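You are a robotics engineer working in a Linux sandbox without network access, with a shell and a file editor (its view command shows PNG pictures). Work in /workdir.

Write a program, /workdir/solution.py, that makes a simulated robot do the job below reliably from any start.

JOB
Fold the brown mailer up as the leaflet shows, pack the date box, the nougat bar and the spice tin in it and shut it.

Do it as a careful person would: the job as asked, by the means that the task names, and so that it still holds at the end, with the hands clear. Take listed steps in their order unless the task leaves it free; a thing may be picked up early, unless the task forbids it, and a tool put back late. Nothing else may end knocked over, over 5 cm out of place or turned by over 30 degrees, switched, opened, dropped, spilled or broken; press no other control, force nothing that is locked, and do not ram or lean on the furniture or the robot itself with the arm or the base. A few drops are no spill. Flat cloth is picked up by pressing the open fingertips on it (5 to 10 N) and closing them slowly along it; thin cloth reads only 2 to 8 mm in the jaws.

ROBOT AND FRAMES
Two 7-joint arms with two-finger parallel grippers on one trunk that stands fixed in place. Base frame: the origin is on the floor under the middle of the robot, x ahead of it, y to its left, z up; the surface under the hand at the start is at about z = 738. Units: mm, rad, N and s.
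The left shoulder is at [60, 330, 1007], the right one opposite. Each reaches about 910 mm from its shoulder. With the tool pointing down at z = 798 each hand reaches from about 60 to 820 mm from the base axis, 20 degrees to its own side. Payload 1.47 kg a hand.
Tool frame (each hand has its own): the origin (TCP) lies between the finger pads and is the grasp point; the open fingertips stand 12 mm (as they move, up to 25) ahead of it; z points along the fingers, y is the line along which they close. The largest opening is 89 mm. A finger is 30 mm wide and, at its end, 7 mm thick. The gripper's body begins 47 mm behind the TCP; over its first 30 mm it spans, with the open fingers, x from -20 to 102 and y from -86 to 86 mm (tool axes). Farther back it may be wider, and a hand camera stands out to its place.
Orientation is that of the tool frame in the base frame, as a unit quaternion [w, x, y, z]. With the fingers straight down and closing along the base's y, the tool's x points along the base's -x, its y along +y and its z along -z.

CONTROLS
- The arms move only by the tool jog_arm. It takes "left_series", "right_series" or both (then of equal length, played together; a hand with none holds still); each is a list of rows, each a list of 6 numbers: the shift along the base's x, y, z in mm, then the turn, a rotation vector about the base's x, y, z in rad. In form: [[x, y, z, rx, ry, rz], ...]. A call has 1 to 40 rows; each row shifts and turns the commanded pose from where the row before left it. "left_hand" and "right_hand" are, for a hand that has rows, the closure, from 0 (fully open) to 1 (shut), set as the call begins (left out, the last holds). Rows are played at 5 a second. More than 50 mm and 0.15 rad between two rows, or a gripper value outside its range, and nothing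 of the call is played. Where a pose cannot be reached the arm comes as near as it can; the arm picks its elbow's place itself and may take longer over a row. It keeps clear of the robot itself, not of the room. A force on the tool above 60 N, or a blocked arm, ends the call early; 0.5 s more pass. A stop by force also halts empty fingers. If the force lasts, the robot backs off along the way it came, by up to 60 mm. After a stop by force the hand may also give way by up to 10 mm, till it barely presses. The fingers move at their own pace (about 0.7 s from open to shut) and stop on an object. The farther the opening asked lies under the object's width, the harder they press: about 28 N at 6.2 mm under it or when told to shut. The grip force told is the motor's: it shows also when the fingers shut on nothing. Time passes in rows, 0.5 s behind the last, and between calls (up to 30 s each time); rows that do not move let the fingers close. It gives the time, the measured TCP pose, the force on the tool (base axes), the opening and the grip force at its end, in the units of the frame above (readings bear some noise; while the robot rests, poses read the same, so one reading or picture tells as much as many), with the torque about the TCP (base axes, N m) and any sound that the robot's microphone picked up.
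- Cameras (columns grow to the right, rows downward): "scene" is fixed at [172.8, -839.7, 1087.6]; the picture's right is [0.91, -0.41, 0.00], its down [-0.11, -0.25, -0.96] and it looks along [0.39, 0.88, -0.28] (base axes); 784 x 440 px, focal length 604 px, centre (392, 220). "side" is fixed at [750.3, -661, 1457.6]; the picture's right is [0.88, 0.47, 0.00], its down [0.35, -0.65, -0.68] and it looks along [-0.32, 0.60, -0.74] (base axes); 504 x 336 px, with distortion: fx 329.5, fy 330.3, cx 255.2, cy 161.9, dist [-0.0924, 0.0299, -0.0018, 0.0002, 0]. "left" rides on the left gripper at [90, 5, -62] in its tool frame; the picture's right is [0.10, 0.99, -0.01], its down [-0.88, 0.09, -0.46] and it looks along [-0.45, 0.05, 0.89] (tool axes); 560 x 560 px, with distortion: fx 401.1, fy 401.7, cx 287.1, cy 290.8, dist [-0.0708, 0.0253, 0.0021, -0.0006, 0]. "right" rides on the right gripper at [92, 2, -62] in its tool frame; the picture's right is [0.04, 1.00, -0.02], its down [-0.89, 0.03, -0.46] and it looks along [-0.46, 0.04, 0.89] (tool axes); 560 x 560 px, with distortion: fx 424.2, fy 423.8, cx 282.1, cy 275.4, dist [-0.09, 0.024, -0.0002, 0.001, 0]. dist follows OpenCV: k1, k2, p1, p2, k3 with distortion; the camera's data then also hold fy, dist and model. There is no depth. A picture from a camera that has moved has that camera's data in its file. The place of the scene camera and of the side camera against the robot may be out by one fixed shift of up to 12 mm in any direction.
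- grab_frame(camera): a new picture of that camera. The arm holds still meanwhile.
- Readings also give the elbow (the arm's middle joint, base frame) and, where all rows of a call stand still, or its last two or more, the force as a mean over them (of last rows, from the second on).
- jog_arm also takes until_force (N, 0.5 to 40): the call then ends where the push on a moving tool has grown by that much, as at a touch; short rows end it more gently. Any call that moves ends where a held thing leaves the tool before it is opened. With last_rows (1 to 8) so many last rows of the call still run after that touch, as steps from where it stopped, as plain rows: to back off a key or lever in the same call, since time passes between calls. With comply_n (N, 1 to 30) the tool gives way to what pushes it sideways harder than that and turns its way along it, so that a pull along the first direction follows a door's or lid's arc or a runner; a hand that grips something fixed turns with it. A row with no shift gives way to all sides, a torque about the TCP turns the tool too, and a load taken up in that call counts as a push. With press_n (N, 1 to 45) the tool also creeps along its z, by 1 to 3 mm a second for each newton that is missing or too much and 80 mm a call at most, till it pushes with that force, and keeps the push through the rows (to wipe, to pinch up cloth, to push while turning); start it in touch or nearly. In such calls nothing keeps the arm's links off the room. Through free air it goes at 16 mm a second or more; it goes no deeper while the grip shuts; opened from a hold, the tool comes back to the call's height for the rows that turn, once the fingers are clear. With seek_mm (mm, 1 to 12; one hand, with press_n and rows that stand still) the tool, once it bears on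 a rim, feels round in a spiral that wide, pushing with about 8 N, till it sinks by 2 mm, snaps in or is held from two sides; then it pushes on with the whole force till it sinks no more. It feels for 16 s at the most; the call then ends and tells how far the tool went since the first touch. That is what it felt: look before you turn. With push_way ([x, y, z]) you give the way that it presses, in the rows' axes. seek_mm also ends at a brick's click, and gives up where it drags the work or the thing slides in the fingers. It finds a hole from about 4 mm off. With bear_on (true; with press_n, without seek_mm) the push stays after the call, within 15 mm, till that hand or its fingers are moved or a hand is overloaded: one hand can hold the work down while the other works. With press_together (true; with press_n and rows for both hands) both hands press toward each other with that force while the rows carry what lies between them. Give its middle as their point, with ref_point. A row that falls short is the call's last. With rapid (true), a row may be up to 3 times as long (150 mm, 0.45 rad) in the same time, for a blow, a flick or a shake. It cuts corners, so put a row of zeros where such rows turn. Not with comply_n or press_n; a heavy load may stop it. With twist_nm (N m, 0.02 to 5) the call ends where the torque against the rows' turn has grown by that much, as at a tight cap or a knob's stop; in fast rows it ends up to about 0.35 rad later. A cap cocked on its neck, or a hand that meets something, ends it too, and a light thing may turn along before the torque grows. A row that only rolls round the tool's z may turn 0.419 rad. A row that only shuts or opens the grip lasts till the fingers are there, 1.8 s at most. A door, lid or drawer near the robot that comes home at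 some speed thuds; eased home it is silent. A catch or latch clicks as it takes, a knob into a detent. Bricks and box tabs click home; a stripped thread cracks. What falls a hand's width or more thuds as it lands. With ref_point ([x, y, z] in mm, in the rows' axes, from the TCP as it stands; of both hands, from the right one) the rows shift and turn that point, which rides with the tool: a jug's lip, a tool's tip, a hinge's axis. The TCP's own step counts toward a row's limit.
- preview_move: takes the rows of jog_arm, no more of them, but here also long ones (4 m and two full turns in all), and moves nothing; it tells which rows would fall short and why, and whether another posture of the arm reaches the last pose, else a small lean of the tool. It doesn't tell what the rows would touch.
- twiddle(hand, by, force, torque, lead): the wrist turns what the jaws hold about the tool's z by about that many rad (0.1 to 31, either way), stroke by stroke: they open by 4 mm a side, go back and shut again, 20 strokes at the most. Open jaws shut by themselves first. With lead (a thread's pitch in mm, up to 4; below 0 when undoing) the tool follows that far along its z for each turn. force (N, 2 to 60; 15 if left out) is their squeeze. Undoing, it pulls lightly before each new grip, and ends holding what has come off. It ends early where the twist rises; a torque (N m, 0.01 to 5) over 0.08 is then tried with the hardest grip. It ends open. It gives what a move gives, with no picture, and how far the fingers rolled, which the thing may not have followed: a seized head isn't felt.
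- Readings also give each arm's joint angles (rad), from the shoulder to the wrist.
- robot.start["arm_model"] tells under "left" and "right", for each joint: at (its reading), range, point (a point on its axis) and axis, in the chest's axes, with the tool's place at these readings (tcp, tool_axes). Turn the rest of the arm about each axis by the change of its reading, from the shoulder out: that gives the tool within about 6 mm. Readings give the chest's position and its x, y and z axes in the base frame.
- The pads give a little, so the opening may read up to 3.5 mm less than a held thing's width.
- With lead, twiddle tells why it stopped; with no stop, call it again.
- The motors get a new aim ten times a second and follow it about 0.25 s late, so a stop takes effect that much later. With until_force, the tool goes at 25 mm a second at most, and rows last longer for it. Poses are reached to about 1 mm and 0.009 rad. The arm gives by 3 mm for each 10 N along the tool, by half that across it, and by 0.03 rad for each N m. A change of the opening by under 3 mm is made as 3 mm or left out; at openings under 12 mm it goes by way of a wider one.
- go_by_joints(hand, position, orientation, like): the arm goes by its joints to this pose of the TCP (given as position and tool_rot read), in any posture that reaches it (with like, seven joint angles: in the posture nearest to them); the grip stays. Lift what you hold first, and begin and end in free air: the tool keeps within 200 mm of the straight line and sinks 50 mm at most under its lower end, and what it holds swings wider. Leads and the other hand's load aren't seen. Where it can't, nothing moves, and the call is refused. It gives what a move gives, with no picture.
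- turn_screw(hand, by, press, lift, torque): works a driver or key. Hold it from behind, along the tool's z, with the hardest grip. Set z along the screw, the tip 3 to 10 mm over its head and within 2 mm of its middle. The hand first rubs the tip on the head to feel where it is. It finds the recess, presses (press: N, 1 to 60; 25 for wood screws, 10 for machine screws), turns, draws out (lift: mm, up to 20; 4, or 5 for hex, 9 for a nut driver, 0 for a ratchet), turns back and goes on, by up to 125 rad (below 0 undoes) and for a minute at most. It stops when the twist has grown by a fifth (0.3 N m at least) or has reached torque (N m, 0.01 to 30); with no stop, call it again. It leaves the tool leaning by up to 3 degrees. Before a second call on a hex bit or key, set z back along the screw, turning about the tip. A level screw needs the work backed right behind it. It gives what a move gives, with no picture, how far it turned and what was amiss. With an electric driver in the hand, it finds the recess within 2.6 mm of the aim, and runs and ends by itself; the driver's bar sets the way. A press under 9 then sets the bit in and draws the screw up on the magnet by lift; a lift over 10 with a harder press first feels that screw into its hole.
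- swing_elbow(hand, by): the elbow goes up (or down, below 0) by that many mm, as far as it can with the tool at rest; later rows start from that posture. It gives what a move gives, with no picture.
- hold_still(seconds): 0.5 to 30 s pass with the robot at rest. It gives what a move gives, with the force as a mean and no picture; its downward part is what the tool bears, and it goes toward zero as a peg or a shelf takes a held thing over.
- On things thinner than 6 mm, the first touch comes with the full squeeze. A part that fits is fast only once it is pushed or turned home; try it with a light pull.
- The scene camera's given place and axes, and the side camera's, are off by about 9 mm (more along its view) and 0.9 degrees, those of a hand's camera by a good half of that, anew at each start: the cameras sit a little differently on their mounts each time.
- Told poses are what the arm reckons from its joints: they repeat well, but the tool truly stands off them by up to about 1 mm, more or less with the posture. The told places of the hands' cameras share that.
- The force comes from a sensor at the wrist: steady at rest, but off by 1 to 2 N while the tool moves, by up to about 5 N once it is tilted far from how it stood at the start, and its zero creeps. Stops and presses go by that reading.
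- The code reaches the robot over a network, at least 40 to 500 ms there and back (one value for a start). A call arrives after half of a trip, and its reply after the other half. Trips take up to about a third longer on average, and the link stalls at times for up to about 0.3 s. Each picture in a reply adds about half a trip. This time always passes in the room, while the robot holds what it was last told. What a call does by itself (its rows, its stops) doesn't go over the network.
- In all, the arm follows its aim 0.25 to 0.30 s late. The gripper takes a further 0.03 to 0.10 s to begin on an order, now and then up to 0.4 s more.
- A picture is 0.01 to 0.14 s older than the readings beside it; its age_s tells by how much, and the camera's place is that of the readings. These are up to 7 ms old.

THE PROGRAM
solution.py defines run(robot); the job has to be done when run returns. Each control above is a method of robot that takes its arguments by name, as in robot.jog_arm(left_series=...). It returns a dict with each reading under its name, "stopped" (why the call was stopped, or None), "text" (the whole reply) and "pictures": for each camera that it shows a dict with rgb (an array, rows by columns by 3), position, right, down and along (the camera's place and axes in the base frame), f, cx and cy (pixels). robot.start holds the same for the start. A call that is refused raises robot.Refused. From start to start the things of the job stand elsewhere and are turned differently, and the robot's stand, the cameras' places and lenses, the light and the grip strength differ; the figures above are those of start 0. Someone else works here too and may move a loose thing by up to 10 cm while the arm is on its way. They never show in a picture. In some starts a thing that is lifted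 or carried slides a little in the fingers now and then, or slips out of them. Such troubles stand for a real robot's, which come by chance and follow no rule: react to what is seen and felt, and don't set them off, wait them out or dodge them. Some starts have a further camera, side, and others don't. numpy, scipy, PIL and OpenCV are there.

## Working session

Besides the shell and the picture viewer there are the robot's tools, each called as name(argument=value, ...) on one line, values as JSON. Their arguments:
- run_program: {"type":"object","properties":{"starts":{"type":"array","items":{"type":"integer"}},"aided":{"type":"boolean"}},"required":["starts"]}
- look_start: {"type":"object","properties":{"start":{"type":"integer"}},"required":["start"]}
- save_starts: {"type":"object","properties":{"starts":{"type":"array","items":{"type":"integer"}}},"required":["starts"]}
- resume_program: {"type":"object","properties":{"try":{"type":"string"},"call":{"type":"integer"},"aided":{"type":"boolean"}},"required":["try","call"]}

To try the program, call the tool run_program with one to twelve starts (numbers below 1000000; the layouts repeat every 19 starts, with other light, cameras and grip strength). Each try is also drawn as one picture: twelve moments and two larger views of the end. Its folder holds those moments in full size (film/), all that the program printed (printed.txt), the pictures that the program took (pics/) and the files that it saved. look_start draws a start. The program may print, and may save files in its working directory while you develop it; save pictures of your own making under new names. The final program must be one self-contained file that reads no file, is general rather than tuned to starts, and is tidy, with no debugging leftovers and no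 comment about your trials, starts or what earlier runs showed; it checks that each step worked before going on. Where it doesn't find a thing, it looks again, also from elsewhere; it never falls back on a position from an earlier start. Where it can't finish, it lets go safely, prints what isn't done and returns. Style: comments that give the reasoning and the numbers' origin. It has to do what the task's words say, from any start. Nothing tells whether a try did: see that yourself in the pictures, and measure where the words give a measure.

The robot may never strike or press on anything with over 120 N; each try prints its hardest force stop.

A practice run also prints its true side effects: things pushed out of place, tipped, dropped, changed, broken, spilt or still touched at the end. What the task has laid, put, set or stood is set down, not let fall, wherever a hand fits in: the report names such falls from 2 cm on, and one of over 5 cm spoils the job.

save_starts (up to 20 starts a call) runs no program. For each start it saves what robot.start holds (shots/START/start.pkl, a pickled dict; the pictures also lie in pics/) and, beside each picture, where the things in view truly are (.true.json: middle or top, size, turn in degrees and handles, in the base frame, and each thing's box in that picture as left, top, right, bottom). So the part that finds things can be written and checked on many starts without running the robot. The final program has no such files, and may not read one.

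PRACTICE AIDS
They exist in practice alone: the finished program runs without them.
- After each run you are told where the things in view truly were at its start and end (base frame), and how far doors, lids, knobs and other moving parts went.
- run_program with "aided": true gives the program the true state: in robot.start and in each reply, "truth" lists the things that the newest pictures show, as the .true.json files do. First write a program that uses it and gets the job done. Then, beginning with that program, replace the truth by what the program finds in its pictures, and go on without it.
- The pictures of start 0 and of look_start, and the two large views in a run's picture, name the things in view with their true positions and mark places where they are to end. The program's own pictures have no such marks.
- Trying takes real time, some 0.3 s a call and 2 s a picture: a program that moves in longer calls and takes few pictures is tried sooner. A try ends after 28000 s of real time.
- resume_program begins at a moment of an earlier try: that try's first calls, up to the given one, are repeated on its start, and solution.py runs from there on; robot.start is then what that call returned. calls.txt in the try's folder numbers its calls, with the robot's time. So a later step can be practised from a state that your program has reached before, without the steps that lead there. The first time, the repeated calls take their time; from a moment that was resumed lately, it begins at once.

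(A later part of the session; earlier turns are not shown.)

```bash
cd /workdir && cut -c1-200 runs/038*/log.txt
```

```text
== 3 lift the front wall and the lid (try 0) call 171 t305
 172 lift_wall:1045/rest t308 R[-229.6 -30.3 162.1]F[0 0 -0]w88.4/0 
 173 hold_down:988 t312 L[-10.0 34.8 6.4]F[0 -0 1]w88.8/0 
 174 hold_down:990/bear_down t313 L[-14.4 30.1 2.2]F[4 5 32]w89.6/1.6 
 175 lift_wall:1047/look t318 L[-14.5 30.0 2.2]F[4 5 34]w89.6/2.1 R[-149.9 -0.2 257.1]F[0 -0 -0]w88.4/0 
@176 look [514.3 -3.4 748.5 89.8] err[-1.1 0.2 0.1] sh[0.67 0.67 0.67 0.67] 
 177 pry_lid:1028 t322 L[-10.9 34.7 2.2]F[4 6 34]w89.6/1.9 R[-98.8 240.7 6.9]F[0 -0 -1]w0.0/21 
 178 level_beside:1001 t324 L[-10.9 34.6 2.2]F[4 5 34]w89.6/2.6 R[-98.7 240.9 -6.8]F[0 0 -0]w0.0/20 
 179 pry_lid:1033 t326 L[-10.1 32.3 1.8]F[4 1 32]w90.0/3.9 R[-79.9 242.5 -7.9]F[-6 -1 -0]w0.0/22 
 180 pry_lid:1034 t330 L[-9.1 31.8 1.5]F[5 0 31]w90.4/3.7 R[-80.2 174.6 136.1]F[-8 4 1]w0.0/22 
 181 pry_lid:1035 t332 L[-9.3 31.5 1.5]F[5 1 33]w90.4/4 R[-143.9 217.8 86.1]F[0 -0 -1]w0.0/21 
 182 lift_wall:1049/look t335 L[-9.4 31.4 1.4]F[5 1 32]w90.4/3.8 R[-149.3 -0.8 256.8]F[0 -0 -1]w88.8/0 
@183 look [516.8 -5.4 748.5 86.8] err[-0.8 -0.4 0.1] sh[0.56 0.66 0.56 0.66] B=11(11)
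 184 release:994/lift t337 L[-6.5 41.6 40.1]F[0 -0 1]w88.8/0.1 stopped in row 2 (left hand): the held thing left the tool
 185 release:994/lift t338 L[-6.4 42.5 67.1]F[-0 -0 1]w88.8/0.1 
 186 release:995/rest t341 L[230.1 -30.9 162.3]F[0 0 0]w88.8/0.1 R[-229.9 -30.9 161.3]F[0 0 -1]w88.8/0.1 
 187 lift_wall:1045/rest t343 R[-229.5 -29.3 162.1]F[0 -0 -0]w88.8/0.1 
 188 hold_down:988 t348 L[50.6 2.3 12.3]F[0 0 0]w88.8/0.1 
 189 hold_down:990/bear_down t349 L[48.7 -1.7 8.0]F[2 6 33]w89.2/1.6 
 190 lift_wall:1047/look t353 L[48.7 -1.9 8.0]F[2 6 33]w89.2/1.8 R[-149.5 0.6 257.1]F[0 0 -0]w88.8/0.1 
@191 look [518.4 -6.0 748.5 86.7] err[-0.6 0.2 -0.1] sh[0.59 0.61 0.59 0.61] B=11(11)
 192 pry_front:1010 t357 L[49.2 -0.4 8.0]F[2 6 32]w89.2/2.1 R[17.3 -130.8 7.7]F[0 -0 -0]w0.0/23 
 193 level_beside:1001 t359 L[49.2 -0.5 8.0]F[2 6 33]w89.2/1.4 R[17.9 -130.0 0.1]F[1 0 -1]w0.0/23 stopped in row 5 (right hand): touch
 194 pry_front:1016 t361 L[48.0 1.4 7.9]F[2 8 34]w89.2/1.3 R[14.1 -117.1 3.3]F[0 -15 -1]w0.0/23 
 195 pry_front:1017 t364 L[47.9 1.4 7.9]F[2 8 33]w89.2/2.2 R[14.6 -85.8 51.4]F[-4 -8 7]w0.0/23 
 196 pry_front:1018 t367 L[48.5 0.2 7.7]F[1 6 32]w89.2/2.1 R[17.3 -132.2 88.4]F[0 0 -1]w0.0/23 
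 197 lift_wall:1049/look t370 L[48.5 0.3 7.7]F[1 5 32]w89.2/1.4 R[-149.9 -0.7 256.9]F[0 -0 -1]w88.8/0 
@198 look [517.5 -7.4 748.5 86.6] err[-0.9 -0.4 -0.1] sh[0.48 0.58 0.48 0.58] F=29(29) B=11(11)
 199 release:994/lift t372 L[52.4 4.5 48.3]F[0 0 1]w88.8/0 
 200 release:995/rest t376 L[230.1 -31.0 162.4]F[-0 0 1]w88.8/0 R[-229.5 -30.1 161.0]F[0 -0 -1]w88.8/0.1 
== 4 fold up the front and the back wall (try 0) call 200 t376
 201 hold_down:988 t381 L[170.9 2.4 13.1]F[0 0 1]w88.8/0 
 202 hold_down:990/bear_down t383 L[170.2 -2.2 7.8]F[0 7 33]w89.2/1.5 
 203 fold_walls:1100/look t385 L[170.2 -2.3 7.8]F[0 7 33]w89.2/2.3 R[-40.0 0.5 256.3]F[0 -0 -0]w88.8/0.1 
@204 look [522.6 -7.2 748.5 86.9] err[0.0 -0.2 -0.2] sh[0.52 0.55 0.52 0.55] F=31(29) B=12(11)
 205 sweep_front:1069 t393 L[169.6 1.7 7.8]F[0 7 33]w89.2/1.5 R[30.6 -137.8 10.5]F[1 -1 -1]w0.0/20 
 206 sweep_front:1070 t397 L[169.3 1.7 7.8]F[0 6 32]w89.2/1.7 R[30.3 -48.0 38.1]F[-0 -3 3]w0.0/22 
 207 sweep_front:1071/wait t412 L[169.3 1.7 7.7]F[0 6 32]w89.2/1.9 
 208 sweep_front:1072 t416 L[169.3 1.3 7.8]F[0 6 32]w89.2/1.9 R[30.5 -125.7 129.2]F[0 -0 -0]w0.0/20 
 209 sweep_back:1087 t425 L[169.4 1.2 7.8]F[0 5 32]w89.2/1.9 R[29.5 305.0 35.6]F[0 -0 -1]w0.0/20 
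 210 sweep_back:1087 t426 L[169.4 1.2 7.8]F[0 6 32]w89.2/1.2 R[30.6 281.5 11.2]F[0 -1 -1]w0.0/20 
 211 sweep_back:1089 t432 L[169.4 0.7 7.8]F[-0 5 31]w89.2/1.9 R[30.6 37.0 27.9]F[1 1 1]w0.0/22 
 212 sweep_back:1090/wait t448 L[169.5 0.4 7.7]F[-0 4 31]w89.2/2 
 213 sweep_back:1091 t455 L[169.5 0.4 7.6]F[1 5 33]w89.6/1.7 R[-220.3 -0.0 199.9]F[-0 -0 -0]w0.0/20 
 214 fold_walls:1107/look t457 L[169.5 0.4 7.6]F[0 5 33]w89.6/2.2 R[-39.9 -0.3 256.7]F[0 -0 -1]w88.8/0 
@215 look [525.0 -7.6 748.5 87.1] err[0.2 -0.7 -0.1] sh[0.52 0.72 0.52 0.72] F=73(73) B=74(74)
 216 release:994/lift t459 L[170.9 8.2 49.9]F[0 0 1]w88.8/0.2 
 217 release:995/rest t463 L[230.1 -29.8 162.4]F[0 0 0]w88.8/0.2 R[-230.3 -29.8 161.4]F[0 0 -0]w88.8/0.1 
== 5 fold in the right ears (try 0) call 217 t463
 218 hold_down:988 t468 L[170.7 3.5 13.2]F[0 0 1]w88.8/0.1 
 219 hold_down:990/bear_down t469 L[170.0 -1.5 7.7]F[0 7 34]w89.2/1.8 
 220 fold_ears:1139/look t472 L[170.0 -1.7 7.7]F[-0 7 33]w89.2/1.8 R[-39.8 0.8 256.6]F[-0 -0 -0]w88.8/0.1 
@221 look [528.2 -7.5 748.5 87.2] err[-0.1 -0.4 -0.4] sh[0.71 0.72 0.71 0.72] F=73(73) B=74(74)
 222 sweep_ear:1128 t476 L[169.7 1.1 7.7]F[0 7 34]w89.2/1.5 R[-129.1 -112.3 20.3]F[-0 -0 -0]w0.0/20 
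 223 sweep_ear:1129 t482 L[169.8 0.7 7.7]F[-0 6 33]w89.2/1.5 R[-58.2 -24.6 13.2]F[-0 0 -0]w0.0/22 
 224 sweep_ear:1131/wait t491 L[169.8 0.7 7.7]F[0 6 33]w89.2/1.5 
 225 sweep_ear:1132 t494 L[169.8 0.6 7.7]F[0 6 33]w89.2/0.9 R[-170.1 -55.9 29.5]F[-0 -0 -1]w0.0/21 
 226 sweep_ear:1128 t497 L[169.8 0.7 7.7]F[-0 6 33]w89.2/1.2 R[-129.3 113.1 20.3]F[1 -1 -1]w0.0/20 
 227 sweep_ear:1129 t503 L[170.0 0.1 7.9]F[-0 5 32]w89.2/1.3 R[-57.6 24.9 12.9]F[-1 -1 -0]w0.0/20 
 228 sweep_ear:1131/wait t512 L[169.9 0.1 7.8]F[-0 5 32]w89.2/1.7 
 229 sweep_ear:1132 t517 L[169.9 0.1 7.8]F[-0 5 32]w89.2/1.7 R[-170.1 56.3 30.2]F[1 -0 -1]w0.0/21 
 230 fold_ears:1144/rest t519 L[169.9 0.1 7.8]F[-0 5 32]w89.2/2 R[-230.6 -30.1 150.1]F[-0 -0 -0]w0.0/21 
 231 fold_ears:1145/look t521 L[169.9 0.1 7.8]F[-0 5 32]w89.2/2 R[-40.6 0.3 257.1]F[0 -0 -0]w88.8/0.2 
@232 look [530.8 -8.3 748.5 87.4] err[0.1 -1.1 0.0] sh[0.42 0.70 0.42 0.70] F=71(71) B=71(71) RFE=97 RBE=94
 233 release:994/lift t524 L[171.7 9.0 49.4]F[-0 0 0]w88.8/0.1 
 234 release:995/rest t528 L[229.3 -30.4 162.9]F[-0 0 1]w88.8/0 R[-230.3 -29.6 161.2]F[-0 0 -0]w88.8/0.1 
== 6 fold in the left ears (try 0) call 234 t528
 235 hold_down:988 t532 R[-170.8 3.4 11.4]F[1 -0 -0]w88.8/0.1 
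 236 hold_down:990/bear_down t534 R[-169.3 0.3 7.5]F[-3 6 34]w89.2/1.4 
 237 fold_ears:1139/look t537 L[39.6 -0.0 257.8]F[-0 -0 0]w88.8/0.2 R[-169.2 0.1 7.6]F[-3 5 33]w89.2/1.6 
@238 look [533.6 -4.9 748.5 88.0] err[0.3 0.2 0.1] sh[0.60 0.59 0.60 0.59] F=70(71) B=71(71) RFE=97(89) RBE=94(92)
 239 sweep_ear:1128 t542 L[128.3 -113.7 22.1]F[0 -0 0]w0.0/21 R[-172.7 4.6 7.5]F[-2 5 33]w89.2/2.3 
 240 sweep_ear:1129 t548 L[57.0 -26.0 14.1]F[0 0 1]w0.0/20 R[-172.2 4.3 7.5]F[-2 5 32]w89.2/1.6 
 241 sweep_ear:1131/wait t556 R[-172.1 4.0 7.8]F[-2 5 32]w89.2/1.7 
 242 sweep_ear:1132 t560 L[169.0 -58.0 30.4]F[0 -0 0]w0.0/20 R[-172.1 4.0 7.8]F[-2 5 33]w89.2/1.5 
 243 sweep_ear:1128 t562 L[128.0 111.2 21.7]F[0 -0 0]w0.0/20 R[-172.1 4.1 7.8]F[-2 5 32]w89.2/1.3 
 244 sweep_ear:1129 t569 L[56.8 21.8 14.1]F[0 -0 1]w0.0/20 R[-172.1 3.4 7.8]F[-0 3 32]w89.2/1.8 
 245 sweep_ear:1131/wait t578 R[-172.1 3.4 7.8]F[-1 4 32]w89.2/2.2 
 246 sweep_ear:1132 t582 L[168.5 54.3 30.7]F[-0 -0 0]w0.0/20 R[-172.1 3.4 7.8]F[-1 4 31]w89.2/1.6 
 247 fold_ears:1144/rest t584 L[229.7 -32.3 151.3]F[-0 -0 0]w0.0/20 R[-172.1 3.5 7.8]F[-0 4 31]w89.6/2.2 
 248 fold_ears:1145/look t586 L[39.0 -2.0 257.3]F[-0 -0 0]w88.8/0 R[-172.1 3.5 7.8]F[-1 4 32]w89.6/1.5 
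@249 look [536.2 -4.3 748.5 87.7] err[0.5 0.1 0.1] sh[0.64 0.65 0.64 0.65] F=71(71) B=71(71) LFE=94 LBE=91 RFE=97(89) RBE=94(92)
 250 release:994/lift t589 R[-175.9 9.1 51.6]F[0 0 -1]w88.8/0 
 251 release:995/rest t594 L[228.5 -31.8 162.9]F[-0 -0 0]w88.8/0 R[-229.8 -29.6 162.2]F[-0 0 -0]w88.8/0 
== 7 fold the side walls (try 0) call 251 t594
 252 fold_side_walls:1258/look t596 L[38.3 -2.1 257.6]F[-0 -0 1]w88.8/0 
@253 look [535.7 -5.0 748.5 87.6] err[-0.3 0.2 0.1] sh[0.74 0.74] F=71 B=71 LFE=94(91) LBE=91(90) RFE=97(89) RBE=94(92)
 254 draw_ears:1165 t600 L[86.2 -1.7 79.3]F[-1 -0 1]w56.0/0.1 
 255 draw_ears:1166 t602 L[86.0 -1.9 59.0]F[-0 -0 2]w56.0/0.3 
 256 draw_ears:1168 t604 L[86.2 -3.0 56.0]F[-0 1 5]w44.0/0.1 
 257 draw_ears:1168 t605 L[85.9 -2.7 52.3]F[-0 0 5]w30.4/0.1 
 258 draw_ears:1168 t607 L[86.1 -2.6 49.5]F[-0 -0 6]w22.0/0 
 259 draw_ears:1168 t608 L[85.8 -3.0 46.4]F[-1 0 5]w11.6/0 
 260 pinch_ears:1176 t610 R[-87.1 0.9 29.6]F[-1 -0 0]w39.6/0 
 261 pinch_ears:1178 t612 R[-87.1 0.7 4.8]F[-0 0 -0]w15.6/0.2 
 262 pinch_ears:1179 t614 R[-87.1 0.7 5.5]F[-1 0 -0]w2.8/25 
 263 fold_side_walls:1262/lift t615 L[86.0 -2.0 123.7]F[-0 0 0]w12.0/0.1 
 264 fold_side_walls:1263/look t617 L[150.3 0.1 257.7]F[-0 0 0]w88.8/0.1 
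@265 look [537.7 -4.5 748.5 87.5] err[-0.3 0.3 0.0] sh[0.44 0.44] 
 266 raise_outer_wall:1211 t625 L[236.8 -8.1 17.7]F[0 0 0]w0.0/23 
 267 raise_outer_wall:1214 t626 R[-88.1 2.1 6.5]F[0 -1 0]w2.8/26 
 268 raise_outer_wall:1215 t627 L[199.9 -7.9 17.1]F[0 1 -0]w0.0/23 
 269 raise_outer_wall:1216 t628 L[189.7 -8.0 40.5]F[1 0 -1]w0.0/23 R[-87.1 2.4 5.7]F[-1 -0 -0]w2.8/25 
 270 raise_outer_wall:1217/bear_down t630 R[-85.5 0.6 3.9]F[-1 1 14]w3.2/25 
 271 raise_outer_wall:1218 t635 L[97.1 -7.9 101.1]F[1 0 1]w0.0/22 R[-85.5 0.1 3.8]F[-2 2 16]w3.2/25 
 272 fold_side_walls:1265 t644 L[231.4 -30.5 150.3]F[-0 0 1]w0.0/23 R[-85.4 0.2 3.8]F[-1 1 15]w3.2/25 
 273 pinch_ears:1176 t646 L[88.0 0.0 30.3]F[-0 -0 0]w40.0/0.1 R[-85.4 0.2 3.8]F[-2 2 16]w3.2/25 
 274 pinch_ears:1178 t648 L[88.0 -0.7 7.0]F[0 0 4]w16.0/0 R[-85.3 0.2 3.8]F[-1 1 15]w3.2/25 
 275 pinch_ears:1179 t649 L[88.6 -0.6 5.7]F[1 0 2]w3.2/25 R[-85.4 0.1 3.7]F[-1 1 14]w3.2/25 
 276 unpinch:1188 t650 R[-85.8 0.3 3.8]F[1 -1 6]w20.0/0.1 
 277 unpinch:1189/lift t652 R[-87.7 2.0 120.0]F[-0 -0 -0]w20.0/0.1 
 278 fold_side_walls:1270/look t656 R[-149.8 0.2 257.2]F[-0 -1 -0]w88.4/0.1 
@279 look [541.7 -4.6 748.5 87.4] err[-0.6 -0.4 -0.2] sh[0.69 0.67 0.69 0.67] LO=28(29)
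 280 raise_outer_wall:1211 t664 R[-236.2 -8.1 16.4]F[1 -1 -1]w0.0/23 
 281 raise_outer_wall:1214 t665 L[88.9 3.8 6.6]F[-1 0 2]w2.8/25 
 282 raise_outer_wall:1215 t666 R[-198.7 -8.6 16.5]F[1 -1 -1]w0.0/22 
 283 raise_outer_wall:1216 t667 L[88.0 3.8 6.1]F[0 0 3]w2.8/25 R[-188.9 -8.4 39.5]F[1 -1 -2]w0.0/22 
 284 raise_outer_wall:1217/bear_down t669 L[87.1 1.5 5.8]F[1 2 14]w3.2/25 
 285 raise_outer_wall:1218 t674 L[86.5 0.3 4.4]F[1 2 15]w3.2/25 R[-96.2 -9.1 100.8]F[-0 -1 -0]w0.0/22 
 286 roll_inner_wall:1231 t676 L[88.8 -0.4 4.1]F[3 0 15]w3.2/25 R[-55.5 -8.7 65.5]F[-0 -0 2]w0.0/23 
 287 roll_inner_wall:1232 t677 L[88.3 -0.3 4.0]F[2 -0 14]w3.2/26 R[-83.0 -8.5 64.1]F[1 -1 2]w60.4/0.5 
 288 roll_inner_wall:1233 t678 L[88.1 -0.3 4.2]F[2 0 15]w3.2/25 R[-83.0 -8.7 43.6]F[0 -1 3]w60.8/0.9 
 289 roll_inner_wall:1235 t680 L[87.8 -0.2 4.2]F[2 -0 15]w3.2/25 R[-71.7 -5.4 36.5]F[-1 -2 2]w43.6/0 
 290 roll_inner_wall:1235 t681 L[87.8 -0.2 4.2]F[2 0 14]w3.2/25 R[-74.9 -4.3 21.0]F[1 -2 2]w36.0/0.8 
 291 roll_inner_wall:1235 t682 L[87.4 -0.1 4.0]F[1 0 15]w3.2/25 R[-76.8 -4.3 8.4]F[1 -2 2]w33.2/0.9 
 292 roll_inner_wall:1237 t684 L[86.9 -0.1 4.0]F[1 0 14]w3.2/26 R[-86.2 -4.1 8.5]F[2 -1 2]w9.2/28 
 293 roll_inner_wall:1243/grip t686 L[86.9 -0.1 4.0]F[1 0 14]w3.2/25 R[-87.2 -4.8 8.0]F[-0 -1 -1]w24.0/0.1 
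 294 roll_inner_wall:1244 t687 L[86.9 -0.1 4.0]F[1 -0 14]w3.2/26 R[-87.5 -4.3 72.2]F[-1 -1 -1]w24.0/0 
 295 roll_inner_wall:1245 t688 L[86.9 -0.1 4.0]F[1 0 14]w3.2/25 R[-85.6 -4.7 66.9]F[-0 -0 -1]w0.0/22 
 296 roll_inner_wall:1246 t691 L[87.2 -0.1 4.0]F[1 2 17]w3.2/26 R[-84.7 -4.9 61.3]F[0 -1 1]w0.0/22 heard: click, click | stopped in row 8 (right hand): touch
 297 roll_inner_wall:1247 t692 L[87.2 -0.1 4.0]F[0 1 14]w3.2/25 R[-88.5 -3.4 71.2]F[-0 -1 -1]w0.0/21 
 298 pinch_wall:1183 t694 L[87.2 -0.1 3.9]F[0 1 14]w3.2/25 R[-88.0 -3.9 8.9]F[-0 -2 0]w30.0/0 
 299 pinch_wall:1184/grip t696 L[86.4 -0.4 3.9]F[-0 1 15]w3.2/25 R[-87.1 -2.4 8.2]F[2 0 -1]w9.6/28 
 300 unpinch:1188 t697 L[85.2 1.5 3.8]F[-3 -0 8]w20.4/0.6 
 301 unpinch:1189/lift t698 L[88.5 4.5 119.1]F[-0 -0 0]w20.0/0 
 302 fold_side_walls:1275/look t702 L[149.8 -1.2 257.5]F[-0 0 0]w88.8/0.1 
@303 look [546.8 -6.0 748.5 86.4] err[-1.7 -0.6 -0.4] sh[0.51 0.59 0.51 0.59] LO=32 RT=90(85) RI=90(95)
 304 raise_outer_wall:1211 t710 L[235.7 -8.3 16.8]F[0 -0 -0]w0.0/23 
 305 raise_outer_wall:1215 t711 L[199.3 -8.7 16.5]F[1 -0 0]w0.0/23 
 306 raise_outer_wall:1216 t712 L[188.4 -8.3 39.4]F[-0 -0 0]w0.0/23 R[-87.0 -0.1 8.3]F[-0 -1 -1]w9.2/28 
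 307 raise_outer_wall:1217/bear_down t714 R[-84.9 -2.3 8.3]F[-3 2 15]w9.2/28 
 308 raise_outer_wall:1218 t718 L[96.0 -8.5 100.3]F[1 0 1]w0.0/22 R[-85.1 -3.3 8.2]F[-1 -1 13]w9.2/28 
 309 roll_inner_wall:1231 t720 L[55.8 -8.3 65.0]F[-0 0 2]w0.0/23 R[-85.4 -3.4 7.8]F[-2 0 13]w9.2/28 
 310 roll_inner_wall:1232 t722 L[83.8 -8.3 64.3]F[-1 0 2]w60.8/0.6 R[-85.4 -3.4 7.3]F[-3 -1 16]w9.2/28 
 311 roll_inner_wall:1233 t723 L[81.8 -8.7 44.8]F[-1 0 5]w61.2/0.7 R[-85.4 -3.4 7.0]F[-3 -1 16]w9.2/28 
 312 roll_inner_wall:1235 t725 L[72.5 -4.9 35.8]F[1 -1 1]w45.2/2.1 R[-84.9 -3.7 6.8]F[-3 1 17]w9.2/28 
 313 roll_inner_wall:1235 t726 L[75.8 -5.0 22.3]F[1 -1 4]w35.6/1.4 R[-85.8 -3.5 6.8]F[-4 -0 16]w9.2/27 
 314 roll_inner_wall:1235 t727 L[77.0 -4.9 10.0]F[1 -1 1]w33.2/1.4 R[-85.8 -3.6 6.8]F[-3 1 15]w9.2/27 stopped in row 2 (left hand): the held thing left the tool
 315 roll_inner_wall:1235 t728 L[77.1 -4.9 9.9]F[1 1 4]w33.2/1.4 R[-85.8 -3.7 6.8]F[-3 0 15]w9.2/28 
 316 roll_inner_wall:1237 t730 L[88.9 -5.4 10.0]F[2 -0 4]w9.6/16 R[-86.2 -3.9 6.8]F[-4 0 15]w9.2/28 
 317 roll_inner_wall:1243/grip t732 L[88.8 -5.3 10.0]F[-0 -0 1]w24.4/0.1 R[-85.8 -3.9 6.8]F[-3 -2 14]w9.2/28 
 318 roll_inner_wall:1244 t733 L[87.5 -4.5 72.2]F[-0 0 0]w24.4/0.1 R[-85.7 -3.9 6.8]F[-3 -1 16]w9.2/28 
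 319 roll_inner_wall:1245 t734 L[86.2 -4.4 66.7]F[-0 0 1]w0.0/23 R[-85.7 -3.9 6.8]F[-3 -2 14]w9.2/28 
 320 roll_inner_wall:1246 t737 L[85.2 -5.8 61.2]F[1 5 15]w0.0/22 R[-85.5 -4.0 6.8]F[-3 -1 15]w9.2/28 heard: click, click
 321 roll_inner_wall:1247 t738 L[87.9 -4.7 71.6]F[-0 -0 1]w0.0/23 R[-85.4 -4.0 6.8]F[-3 -1 16]w9.2/27 
 322 unpinch:1188 t739 R[-86.5 -0.2 3.0]F[-0 -1 1]w20.4/0.1 
 323 unpinch:1189/lift t741 R[-87.0 0.4 122.2]F[-1 -1 -1]w20.4/0 
 324 fold_side_walls:1279/rest t742 L[230.6 -30.6 149.5]F[0 0 0]w0.0/23 R[-228.7 -30.2 149.3]F[-0 -1 -0]w20.4/0 
== 8 fold the tuck flap and the left wing (try 0) call 324 t742
 325 fold_lid_flaps:1369/look t746 L[150.1 -0.7 256.5]F[-0 0 1]w88.8/0.1 
@326 look [548.5 -5.9 748.5 85.0] err[-1.5 -0.6 -0.5] sh[0.68 0.89 0.68 0.89] L=-2(-2) T=2(1) LT=90(84) RT=90(85) RI=90(94)
 327 hold_front:1287 t752 R[-45.4 -55.8 32.4]F[0 -1 -1]w30.4/0 
 328 hold_front:1289/grip t753 R[-45.6 -55.9 32.5]F[0 -1 -1]w2.8/25 
 329 hold_front:1290/bear_down t755 R[-43.4 -59.4 32.6]F[-1 2 20]w3.2/25 
 330 fold_lid_flaps:1371/look t756 L[150.5 0.4 256.8]F[-0 0 1]w88.8/0 R[-43.4 -59.5 32.6]F[-1 2 20]w3.2/25 
@331 look [550.7 -3.4 748.5 84.7] err[-1.0 -0.5 -0.3] sh[0.81 0.80 0.81 0.80] L=-2(-1) T=3 LI=90(95) RT=90(85) RI=90(94)
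 332 bend_tuck:1311 t765 L[42.4 57.5 197.6]F[0 0 0]w40.4/0 R[-45.7 -57.7 32.5]F[-1 1 20]w3.2/25 
 333 bend_tuck:1312/grip t767 L[42.0 57.8 197.6]F[0 -0 0]w2.8/25 R[-45.7 -57.7 32.5]F[-1 2 20]w3.2/25 
 334 bend_tuck:1313 t772 L[42.1 52.5 156.1]F[2 -1 2]w2.8/25 R[-45.4 -57.5 32.4]F[-1 2 20]w3.2/25 
< truncated lines 170-197 >
 362 fold_lid_flaps:1371/look t852 L[44.3 -61.2 32.5]F[1 4 21]w3.2/25 R[-150.2 1.2 256.6]F[-1 -0 -1]w88.4/0 
@363 look [556.5 -5.7 748.5 85.2] err[-0.1 -0.4 -0.2] sh[0.87 0.87 0.87 0.87] L=-2(-1) T=74 LW=150(89) LT=90(84) LI=90(95) RI=90(94)
 364 bend_wing:1336 t862 L[45.8 -56.7 32.4]F[1 3 20]w3.2/25 R[-111.7 85.2 119.3]F[1 -1 -2]w0.0/23 
 365 bend_wing:1338 t866 L[47.4 -57.7 32.4]F[2 2 19]w2.8/26 R[-62.7 27.3 120.8]F[-2 -1 -1]w0.0/23 
 366 bend_wing:1340 t868 L[47.4 -57.7 32.4]F[2 2 20]w2.8/25 R[-111.2 21.6 119.8]F[1 -1 -2]w0.0/22 
 367 bend_wing:1341 t869 L[47.3 -57.8 32.4]F[2 2 20]w2.8/26 R[-112.1 49.6 119.8]F[0 -1 -2]w56.0/0.1 
 368 bend_wing:1342 t872 L[47.3 -57.8 32.4]F[2 2 19]w2.8/25 R[-53.2 58.0 120.3]F[-1 -2 -1]w56.4/0.6 
 369 bend_wing:1344 t873 L[47.3 -57.8 32.4]F[2 2 19]w2.8/25 R[-52.3 48.8 119.7]F[-1 -1 -2]w36.4/0.5 
 370 bend_wing:1345 t874 L[47.3 -57.8 32.4]F[2 2 19]w2.8/25 R[-52.0 49.6 120.3]F[0 -1 0]w19.2/1.3 
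 371 bend_wing:1346/wait t883 L[47.2 -57.8 32.4]F[2 2 19]w2.8/25 
 372 bend_wing:1347 t884 L[47.2 -57.8 32.4]F[2 2 20]w2.8/24 R[-52.0 49.0 119.9]F[-0 -1 -2]w36.0/0.1 
 373 bend_wing:1348 t886 L[47.2 -57.8 32.4]F[2 1 19]w2.8/25 R[-91.2 45.0 120.2]F[1 -1 -2]w36.0/0 
 374 bend_wing:1349 t887 L[47.2 -57.9 32.4]F[3 2 20]w2.8/25 R[-161.9 45.2 119.6]F[1 -1 -2]w36.0/0.1 
 375 lean_lid:1356 t891 L[47.2 -57.9 32.4]F[2 1 19]w2.8/26 R[-41.5 29.9 177.6]F[-0 -1 -1]w20.0/0.1 
 376 lean_lid:1357/grip t892 L[47.1 -57.9 32.4]F[2 1 19]w2.8/25 R[-41.8 29.2 178.8]F[0 -1 1]w2.8/25 
 377 lean_lid:1358 t896 L[46.9 -58.4 32.3]F[1 1 20]w2.8/25 R[-42.1 157.4 125.9]F[1 -2 0]w2.8/25 
 378 lean_lid:1359/wait t902 L[46.9 -58.4 32.3]F[1 1 20]w2.8/25 
 379 lean_lid:1360 t904 L[46.9 -58.2 32.3]F[2 1 19]w2.8/24 R[-42.3 110.6 167.3]F[-1 -2 -3]w3.2/25 
 380 lean_lid:1361/grip t905 L[46.9 -58.2 32.3]F[2 1 19]w2.8/25 R[-41.8 111.1 167.2]F[0 -1 -1]w20.0/0 
 381 lean_lid:1362 t907 L[46.9 -58.2 32.3]F[1 1 19]w2.8/25 R[-141.8 81.8 207.8]F[0 -1 -1]w20.0/0.2 
 382 fold_lid_flaps:1377 t910 L[46.8 -58.1 32.3]F[1 1 19]w2.8/25 R[-230.3 -30.1 159.3]F[0 -1 -1]w20.0/0 
 383 fold_lid_flaps:1378/look t914 L[46.8 -58.1 32.3]F[1 1 19]w2.8/26 R[-150.2 0.2 256.7]F[-1 -1 -1]w88.8/0.1 
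@384 look [558.3 -4.1 748.5 84.7] err[-0.3 -0.0 -0.5] sh[0.51 0.68 0.51 0.68] L=-40 T=-104 LW=150(89) LT=90(84) LI=90(95) RW=57 RT=90(85) RI=90(94)
 385 release_front:1294 t917 L[45.9 -49.7 24.7]F[-0 0 1]w30.0/0 
 386 release_front:1295/lift t918 L[45.9 -49.6 74.6]F[-0 0 0]w30.0/0.2 
 387 release_front:1296 t920 L[200.2 -56.9 129.7]F[-0 0 0]w30.0/0 
 388 release_front:1297/rest t925 L[230.2 -31.4 150.3]F[0 -0 0]w30.0/0.2 R[-232.1 -30.1 161.7]F[-1 -1 -1]w88.8/0.1 
== 10 pack the date box (try 0) call 388 t925
 389 pick_up:733 t927 L[370.1 -106.3 129.0]F[-0 0 1]w88.8/0.1 
@390 date box [698 353 146 116 47] err[-0.4 -0.5 0.3 0.8 0.9]
 391 pick_up:733 t929 L[369.5 -106.2 59.1]F[-0 0 0]w88.8/0 
@392 date box [697 354 146 115 46] err[-0.7 -0.2 0.2 -0.5 0.0]
 393 pick_up:748 t932 L[370.1 -106.4 13.2]F[-0 0 1]w71.6/0 
 395 close_gently:718/grip t933 L[370.2 -106.5 9.3]F[-0 0 1]w51.6/0.1 
 396 close_gently:719/grip t934 L[370.2 -106.5 8.8]F[-0 -0 1]w48.8/0.1 
 397 close_gently:718/grip t936 L[370.2 -106.5 9.3]F[-0 -0 0]w51.6/0 
 398 close_gently:719/grip t937 L[370.2 -106.5 8.7]F[-0 0 1]w47.6/0 
 399 close_gently:718/grip t938 L[370.2 -106.5 9.1]F[-0 -0 1]w50.8/0.1 
 400 close_gently:719/grip t939 L[370.2 -106.5 8.7]F[-0 0 1]w47.6/0.2 
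 401 close_gently:718/grip t940 L[370.2 -106.5 9.1]F[-0 -0 1]w50.8/0.1 
 402 close_gently:719/grip t942 L[370.2 -106.5 8.7]F[-0 0 1]w47.6/0 
 403 close_gently:718/grip t943 L[370.2 -106.5 9.1]F[-1 0 1]w50.8/0 
 404 close_gently:719/grip t944 L[370.2 -106.5 8.7]F[-0 -0 1]w47.6/0.1 
 405 close_gently:718/grip t945 L[370.2 -106.5 9.1]F[-0 0 1]w50.8/0.1 
 406 close_gently:719/grip t946 L[370.2 -106.5 8.7]F[-0 0 0]w47.6/0.1 
 407 close_gently:718/grip t947 L[370.2 -106.5 9.1]F[-0 0 1]w50.8/0 
 408 close_gently:719/grip t948 L[370.2 -106.5 8.6]F[-0 0 1]w46.8/0.1 
 409 close_gently:718/grip t950 L[370.2 -106.5 9.0]F[-0 0 0]w49.6/0 
 410 close_gently:719/grip t951 L[370.2 -106.5 8.6]F[-0 0 1]w46.8/0 
 411 close_gently:718/grip t952 L[370.2 -106.5 9.0]F[-0 0 1]w49.6/0 
 412 close_gently:719/grip t953 L[370.2 -106.5 8.6]F[-0 -0 1]w46.8/0 
 413 close_gently:718/grip t954 L[370.2 -106.5 9.0]F[-0 -0 1]w49.6/0 
 414 close_gently:719/grip t956 L[370.2 -106.5 8.6]F[-0 -0 1]w46.8/0.1 
 415 close_gently:718/grip t957 L[370.2 -106.5 9.0]F[-0 -0 1]w49.6/0 
 416 close_gently:719/grip t958 L[370.2 -106.5 8.6]F[-0 0 1]w46.8/0 
 417 close_gently:718/grip t960 L[370.2 -106.5 9.0]F[-0 -0 1]w49.6/0 
 418 close_gently:719/grip t961 L[370.2 -106.5 8.4]F[-0 -0 1]w46.0/0.6 
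 419 close_gently:718/grip t962 L[370.2 -106.5 8.8]F[-0 0 1]w48.8/0.1 
 420 close_gently:719/grip t963 L[370.2 -106.5 8.4]F[-0 -0 1]w46.0/0.2 
 421 close_gently:718/grip t964 L[370.2 -106.5 8.8]F[-0 -0 1]w48.8/0.1 
 422 close_gently:719/grip t965 L[370.2 -106.5 8.4]F[-0 -0 1]w46.0/0.2 
 423 close_gently:718/grip t966 L[370.2 -106.5 8.8]F[-0 -0 1]w48.8/0 
 424 close_gently:719/grip t968 L[370.2 -106.5 8.4]F[-0 -0 1]w46.0/0 
 425 close_gently:718/grip t969 L[370.2 -106.5 8.8]F[-0 0 1]w48.8/0 
 426 close_gently:719/grip t970 L[370.2 -106.5 8.4]F[-0 -0 1]w46.0/0.1 
 427 close_gently:718/grip t971 L[370.2 -106.5 8.8]F[-0 0 1]w48.8/0.2 
 428 close_gently:719/grip t972 L[370.2 -106.5 8.4]F[-0 0 1]w45.6/1.4 
 429 close_gently:718/grip t973 L[370.2 -106.5 8.8]F[-0 -0 1]w48.4/0 
 430 close_gently:719/grip t974 L[370.2 -106.5 8.4]F[-0 0 1]w46.0/0.8 
 431 close_gently:718/grip t976 L[370.2 -106.5 8.8]F[-0 -0 1]w48.8/0 
 432 close_gently:719/grip t977 L[370.2 -106.5 8.4]F[-0 0 1]w45.6/2.1 
 433 close_gently:718/grip t978 L[370.2 -106.5 8.8]F[-0 -0 0]w48.4/0.1 
 434 close_gently:719/grip t979 L[370.2 -106.5 8.4]F[-0 0 1]w46.0/0.7 
 435 close_gently:718/grip t980 L[370.2 -106.5 8.8]F[-1 -0 1]w48.8/0.1 
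 436 close_gently:719/grip t982 L[370.2 -106.5 8.5]F[-0 0 1]w45.6/2.7 
 437 pick_up:755 t983 L[370.4 -106.2 37.9]F[-0 -0 -0]w45.6/2 
 438 pack:1407/look t986 R[-151.5 -0.4 256.9]F[-1 -1 -1]w88.8/0.1 
@439 look [557.2 -4.0 748.5 85.5] err[-1.1 0.1 0.2] sh[0.67 0.69 0.67 0.69] L=-39(-40) T=-104(73) LW=150(89) RW=57(88) RT=90(85) RI=90(94)
 440 pack:1408/rest t990 R[-231.2 -31.0 161.5]F[-0 -1 -1]w88.8/0.2 
 441 pack:1412 t996 L[0.8 -15.8 83.9]F[-0 -0 -0]w45.6/1.9 
 443 pack:1417 t998 L[0.7 -4.0 41.6]F[-0 -0 -0]w45.6/2 
 444 put_down:764 t1000 L[0.7 -4.2 10.9]F[0 0 2]w45.6/2 
 445 put_down:767/grip t1001 L[0.9 -4.1 11.2]F[0 -0 1]w54.4/0 
 446 pack:1419 t1003 L[0.3 -3.9 88.4]F[-0 -0 1]w54.4/0.1 
 447 push_back:1392 t1005 L[0.7 -38.5 31.1]F[-0 0 1]w0.0/23 
 448 push_back:1393 t1006 L[0.6 -38.6 16.2]F[-0 -0 1]w0.0/23 
 449 push_back:1395 t1007 L[0.9 -30.0 15.9]F[-0 -0 0]w14.0/0.1 
 450 push_back:1395 t1008 L[0.9 -17.7 15.7]F[-0 -0 1]w34.8/0 
 451 push_back:1396 t1010 L[0.3 -16.9 90.8]F[0 0 0]w26.0/0.1 
 452 pack:1423 t1012 L[40.8 -31.1 200.4]F[-0 -0 0]w26.0/0 
 453 pack:1424/look t1015 L[40.7 -2.1 258.9]F[-0 -0 1]w88.4/0 
@454 look [557.7 -3.1 748.5 84.7] err[0.7 0.7 -0.2] sh[0.45 0.53 0.45 0.53] L=1(-39) T=-104(73) LW=150(89) LT=90(84) LI=90(95) RW=57(88) RT=90(85) RI=90(94)
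 455 pack:1425/rest t1018 L[230.4 -31.9 163.5]F[-0 -0 1]w88.4/0.1 
== 11 pack the nougat bar (try 0) call 455 t1018
 456 pick_up:733 t1020 R[-342.8 36.3 130.5]F[-0 -0 -1]w88.8/0 
@457 nougat bar [489 -340 180 97 34] err[0.1 -0.3 -0.1 -1.1 0.5]
 458 pick_up:733 t1022 R[-342.7 36.3 59.9]F[-0 -1 -1]w88.8/0.1 
@459 nougat bar [489 -341 0 96 33] err[-0.2 -0.6 0.2 -1.6 -0.0]
 460 pick_up:748 t1025 R[-342.9 36.2 11.2]F[-1 -1 -1]w58.8/0 
 462 close_gently:718/grip t1026 R[-342.9 36.4 8.1]F[-1 -1 -1]w38.8/0.1 
 463 close_gently:719/grip t1027 R[-342.9 36.4 7.8]F[-1 -1 -1]w35.6/0.2 
 464 close_gently:718/grip t1028 R[-342.9 36.4 8.1]F[-1 -1 -1]w38.8/0 
 465 close_gently:719/grip t1030 R[-342.9 36.4 7.8]F[-1 -1 -1]w34.8/0.1 
 466 close_gently:718/grip t1031 R[-342.9 36.4 8.0]F[-1 -1 -1]w37.6/0.1 
 467 close_gently:719/grip t1032 R[-342.9 36.4 7.8]F[-1 -1 -1]w34.8/0.2 
 468 close_gently:718/grip t1033 R[-342.9 36.4 8.0]F[-1 -1 -1]w37.6/0 
 469 close_gently:719/grip t1034 R[-342.9 36.4 7.8]F[-1 -1 -1]w34.8/0 
 470 close_gently:718/grip t1036 R[-342.9 36.4 8.0]F[-1 -1 -1]w37.6/0 
 471 close_gently:719/grip t1037 R[-342.9 36.4 7.8]F[-1 -1 -1]w34.8/0.1 
 472 close_gently:718/grip t1038 R[-342.9 36.4 7.9]F[-1 -1 -1]w37.6/0.1 
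 473 close_gently:719/grip t1039 R[-342.9 36.4 7.8]F[-1 -1 -1]w34.8/0.1 
 474 close_gently:718/grip t1040 R[-342.9 36.4 8.0]F[-1 -1 -1]w37.6/0.1 
 475 close_gently:719/grip t1041 R[-342.9 36.4 7.7]F[-1 -1 -1]w33.6/0 
 476 close_gently:718/grip t1042 R[-342.9 36.4 7.8]F[-1 -1 -1]w36.8/0.2 
 477 close_gently:719/grip t1044 R[-342.9 36.4 7.7]F[-1 -1 -1]w33.6/0.2 
 478 close_gently:718/grip t1045 R[-342.9 36.4 7.9]F[-1 -1 -1]w36.8/0.1 
 479 close_gently:719/grip t1046 R[-342.9 36.4 7.7]F[-1 -1 -1]w33.6/0 
 480 close_gently:718/grip t1047 R[-342.9 36.4 7.9]F[-1 -1 -1]w36.8/0 
 481 close_gently:719/grip t1048 R[-342.9 36.4 7.7]F[-1 -1 -1]w33.6/0.1 
 482 close_gently:718/grip t1049 R[-342.9 36.4 7.8]F[-1 -1 -1]w36.8/0 
 483 close_gently:719/grip t1051 R[-342.9 36.4 7.7]F[-1 -1 -1]w33.6/0 
 484 close_gently:718/grip t1052 R[-342.9 36.4 7.9]F[-1 -1 -1]w36.8/0.1 
 485 close_gently:719/grip t1053 R[-342.9 36.4 7.6]F[-1 -1 -1]w32.8/0.8 
 486 close_gently:718/grip t1054 R[-342.9 36.4 7.8]F[-1 -1 -1]w36.0/0.2 
 487 close_gently:719/grip t1055 R[-342.9 36.4 7.6]F[-1 -1 -1]w32.8/0.2 
 488 close_gently:718/grip t1056 R[-342.9 36.4 7.9]F[-1 -1 -1]w36.0/0.1 
 489 close_gently:719/grip t1058 R[-342.9 36.4 7.6]F[-1 -1 -1]w32.8/0 
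 490 close_gently:718/grip t1059 R[-342.9 36.4 7.9]F[-1 -1 -1]w36.0/0.1 
 491 close_gently:719/grip t1060 R[-342.9 36.4 7.6]F[-1 -1 -1]w32.8/0 
 492 close_gently:718/grip t1061 R[-342.9 36.4 7.9]F[-1 -1 -1]w36.0/0 
 493 close_gently:719/grip t1062 R[-342.9 36.4 7.6]F[-1 -1 -1]w32.8/2.6 
 494 close_gently:718/grip t1063 R[-342.9 36.4 7.8]F[-1 -1 -1]w35.6/0.1 
 495 close_gently:719/grip t1064 R[-342.9 36.4 7.6]F[-1 -1 -1]w32.8/0.7 
 496 close_gently:718/grip t1066 R[-342.9 36.4 7.9]F[-1 -1 -1]w36.0/0 
 497 close_gently:719/grip t1067 R[-342.9 36.4 7.6]F[-1 -1 -1]w32.8/2.4 
 498 close_gently:718/grip t1068 R[-342.9 36.4 7.8]F[-1 -1 -1]w35.6/0.1 
 499 close_gently:719/grip t1070 R[-342.9 36.4 7.6]F[-1 -1 -1]w32.8/3.1 
 500 pick_up:755 t1071 R[-343.6 36.8 37.9]F[-1 -1 -2]w32.8/2.6 
 501 pack:1407/look t1075 L[150.0 -1.5 258.3]F[-0 -0 1]w88.4/0.1 
@502 look [556.1 -4.5 748.5 84.9] err[-0.9 -0.8 -0.0] sh[0.60 0.72 0.60 0.72] L=-39(-39) T=-104(73) LW=150(89) LT=90(84) LI=90(95) RW=57 RT=90(85)
 503 pack:1408/rest t1078 L[230.8 -31.9 163.4]F[-0 -0 1]w88.4/0.1 
 504 pack:1412 t1084 R[-1.1 -15.4 82.8]F[-1 -1 -2]w32.8/2.5 
 506 pack:1417 t1086 R[-0.6 -19.0 40.5]F[-1 -1 -1]w32.8/3 
 507 put_down:764 t1089 R[0.4 -19.5 13.1]F[-0 -1 -1]w32.8/2.8 stopped in row 2 (right hand): touch
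 508 put_down:767/grip t1090 R[-0.6 -19.9 14.0]F[0 -1 -0]w41.2/0 
 509 pack:1419 t1092 R[-1.1 -19.5 87.4]F[-0 -1 -1]w41.6/0.1 
 510 pack:1423 t1094 R[-41.3 -29.5 201.2]F[-1 -1 -1]w41.6/0.1 
 511 pack:1424/look t1097 R[-41.2 -1.0 257.4]F[-0 -1 -1]w88.8/0 
@512 look [556.6 -3.4 748.5 85.1] err[0.5 1.3 0.1] sh[0.45 0.53 0.45 0.53] L=7(-39) T=-104(73) LW=150(89) LT=90(84) LI=90(95) RW=57(88) RT=90(85) RI=90(94)
 513 pack:1425/rest t1100 R[-231.2 -30.4 163.6]F[-0 -1 -1]w88.8/0 
== 12 pack the spice tin (try 0) call 513 t1100
 514 pick_up:733 t1102 R[-244.6 -175.8 129.1]F[-1 -1 -1]w88.8/0.1 
@515 spice tin [710 -259 38 51 51] err[-0.5 -0.3 -0.0 0.1 0.1]
 516 pick_up:733 t1104 R[-243.7 -174.6 59.0]F[-1 -1 -0]w88.8/0.1 
@517 spice tin [709 -259 30 51 51] err[-0.6 -0.2 -0.0 -0.3 -0.4]
 518 pick_up:748 t1106 R[-243.8 -174.9 14.9]F[-1 -1 -1]w76.8/0.1 
 520 pick_up:752/grip t1109 R[-243.8 -175.0 9.2]F[-1 -1 -1]w50.4/16 
 521 pick_up:755 t1110 R[-243.6 -174.1 38.9]F[-1 -1 -2]w50.4/16 
 522 pack:1407/look t1114 L[150.7 -1.5 258.7]F[0 0 1]w88.4/0.2 
@523 look [556.0 -5.2 748.5 85.2] err[-0.0 -0.6 0.3] sh[0.54 0.72 0.54 0.72] L=-39(-39) T=-104(73) LW=150(89) LT=90(84) LI=90(95) RW=57 RT=90(85) RI=90(94)
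 524 pack:1408/rest t1118 L[230.3 -30.6 163.1]F[-0 -0 1]w88.4/0 
 525 pack:1412 t1122 R[-2.6 -15.5 83.1]F[-1 -1 -1]w50.4/17 
 527 pack:1417 t1124 R[-2.5 9.6 59.7]F[-1 -1 -1]w50.4/16 
 528 put_down:764 t1126 R[-2.0 9.6 30.1]F[-0 -1 -0]w50.4/16 stopped in row 2 (right hand): touch
 529 put_down:767/grip t1127 R[-2.0 9.7 31.7]F[-0 -1 -1]w59.6/0 
 530 pack:1419 t1129 R[-0.5 10.3 105.8]F[-1 -1 -1]w59.6/0 
 531 pack:1423 t1131 R[-39.9 -29.6 204.1]F[-1 -1 -1]w59.6/0.1 
 532 pack:1424/look t1132 R[-39.7 0.5 256.7]F[-1 -1 -1]w88.4/0 
@533 look [556.7 -3.4 748.5 85.0] err[0.7 1.2 0.1] sh[0.45 0.53 0.45 0.53] L=6(-39) T=-104(73) LW=150(89) LT=90(84) LI=90(95) RW=57(88) RT=90(85) RI=90(94)
 534 pack:1425/rest t1136 R[-229.3 -29.8 162.8]F[-1 -1 -1]w88.4/0.1 
== 13 shut the lid (try 0) call 534 t1136
 535 shut_lid:1448/look t1140 R[-150.2 -0.0 256.5]F[-0 -1 -1]w88.4/0 
@536 look [556.6 -4.5 748.5 84.9] err[0.6 0.1 -0.1] sh[0.56 0.69 0.56 0.69] L=-39(-39) T=-104(73) LW=150(89) LT=90(84) LI=90(95) RW=57(88) RT=90(85)
 537 shut_lid:1449 t1147 L[87.0 -1.0 84.6]F[0 0 -0]w50.4/0.1 R[-0.1 86.7 138.3]F[-0 -1 -1]w88.4/0 
 538 shut_lid:1453/bear_down t1149 L[83.4 -4.5 75.4]F[1 1 27]w50.0/0.6 
 539 shut_lid:1454 t1154 L[83.5 -4.5 75.3]F[2 2 30]w50.4/0.7 R[-0.6 -58.8 118.9]F[0 1 -0]w88.8/1 
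 540 shut_lid:1457 t1155 L[83.4 -4.5 75.3]F[2 2 30]w50.4/0.6 R[-0.4 -42.5 119.5]F[0 -1 1]w56.0/0.2 
 541 shut_lid:1458 t1157 L[83.4 -4.6 75.4]F[2 2 30]w50.4/0.5 R[-0.5 -8.0 92.0]F[-1 -4 2]w56.4/1.9 
 542 shut_lid:1459 t1159 L[83.4 -4.6 75.3]F[2 2 29]w50.0/0.4 R[-0.8 -16.7 80.7]F[-3 3 5]w58.4/6.9 
 543 shut_lid:1460 t1160 L[84.1 -8.0 75.4]F[1 -5 29]w49.6/0 R[-0.5 -61.1 69.3]F[-0 0 1]w56.4/1 stopped in row 3 (right hand): the held thing left the tool
 544 shut_lid:1460 t1162 L[84.0 -7.9 75.3]F[1 -4 29]w49.6/0.1 R[0.3 -63.0 68.9]F[-2 0 1]w56.0/0.7 
 545 shut_lid:1462 t1163 L[84.0 -7.9 75.3]F[1 -4 30]w49.6/0 R[0.2 -55.4 67.1]F[-1 -2 0]w38.0/0.1 
 546 shut_lid:1462 t1165 L[84.1 -7.8 75.3]F[1 -4 30]w50.0/0.1 R[0.8 -45.3 67.1]F[-1 -1 0]w20.4/0.2 
 547 shut_lid:1462 t1166 L[84.0 -7.8 75.3]F[1 -4 30]w50.0/0.1 R[0.6 -36.1 67.3]F[-1 -2 0]w0.0/22 
 548 shut_lid:1463 t1168 L[84.0 -7.7 75.3]F[1 -4 29]w50.0/0.1 R[0.3 -35.7 57.6]F[-3 3 9]w0.0/22 
 549 shut_lid:1464/lift t1170 L[84.0 -7.7 75.3]F[1 -4 29]w50.0/0 R[0.8 -35.6 122.7]F[-1 -1 -1]w0.0/22 
 550 shut_lid:1465/lift t1171 L[86.2 -0.9 77.4]F[0 0 -0]w50.0/0.1 
 551 shut_lid:1466 t1172 L[158.4 1.0 124.7]F[0 1 -0]w50.0/0.1 
 552 shut_lid:1468/look t1175 R[-40.2 0.4 256.5]F[-1 -1 -0]w88.8/0 
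@553 look [560.1 -2.7 748.5 86.3] err[0.3 1.6 0.1] sh[0.81 0.82 0.81 0.82] L=84(91) LW=150(89) RW=57 RT=90(85)
 554 shut_lid:1469/rest t1182 L[229.3 -29.2 151.0]F[0 -0 1]w50.0/0 R[-228.7 -29.1 162.6]F[-1 -0 -1]w88.8/0 
## The mailer is folded, packed and shut.
## end t1182 real 1595 cpu 26
```

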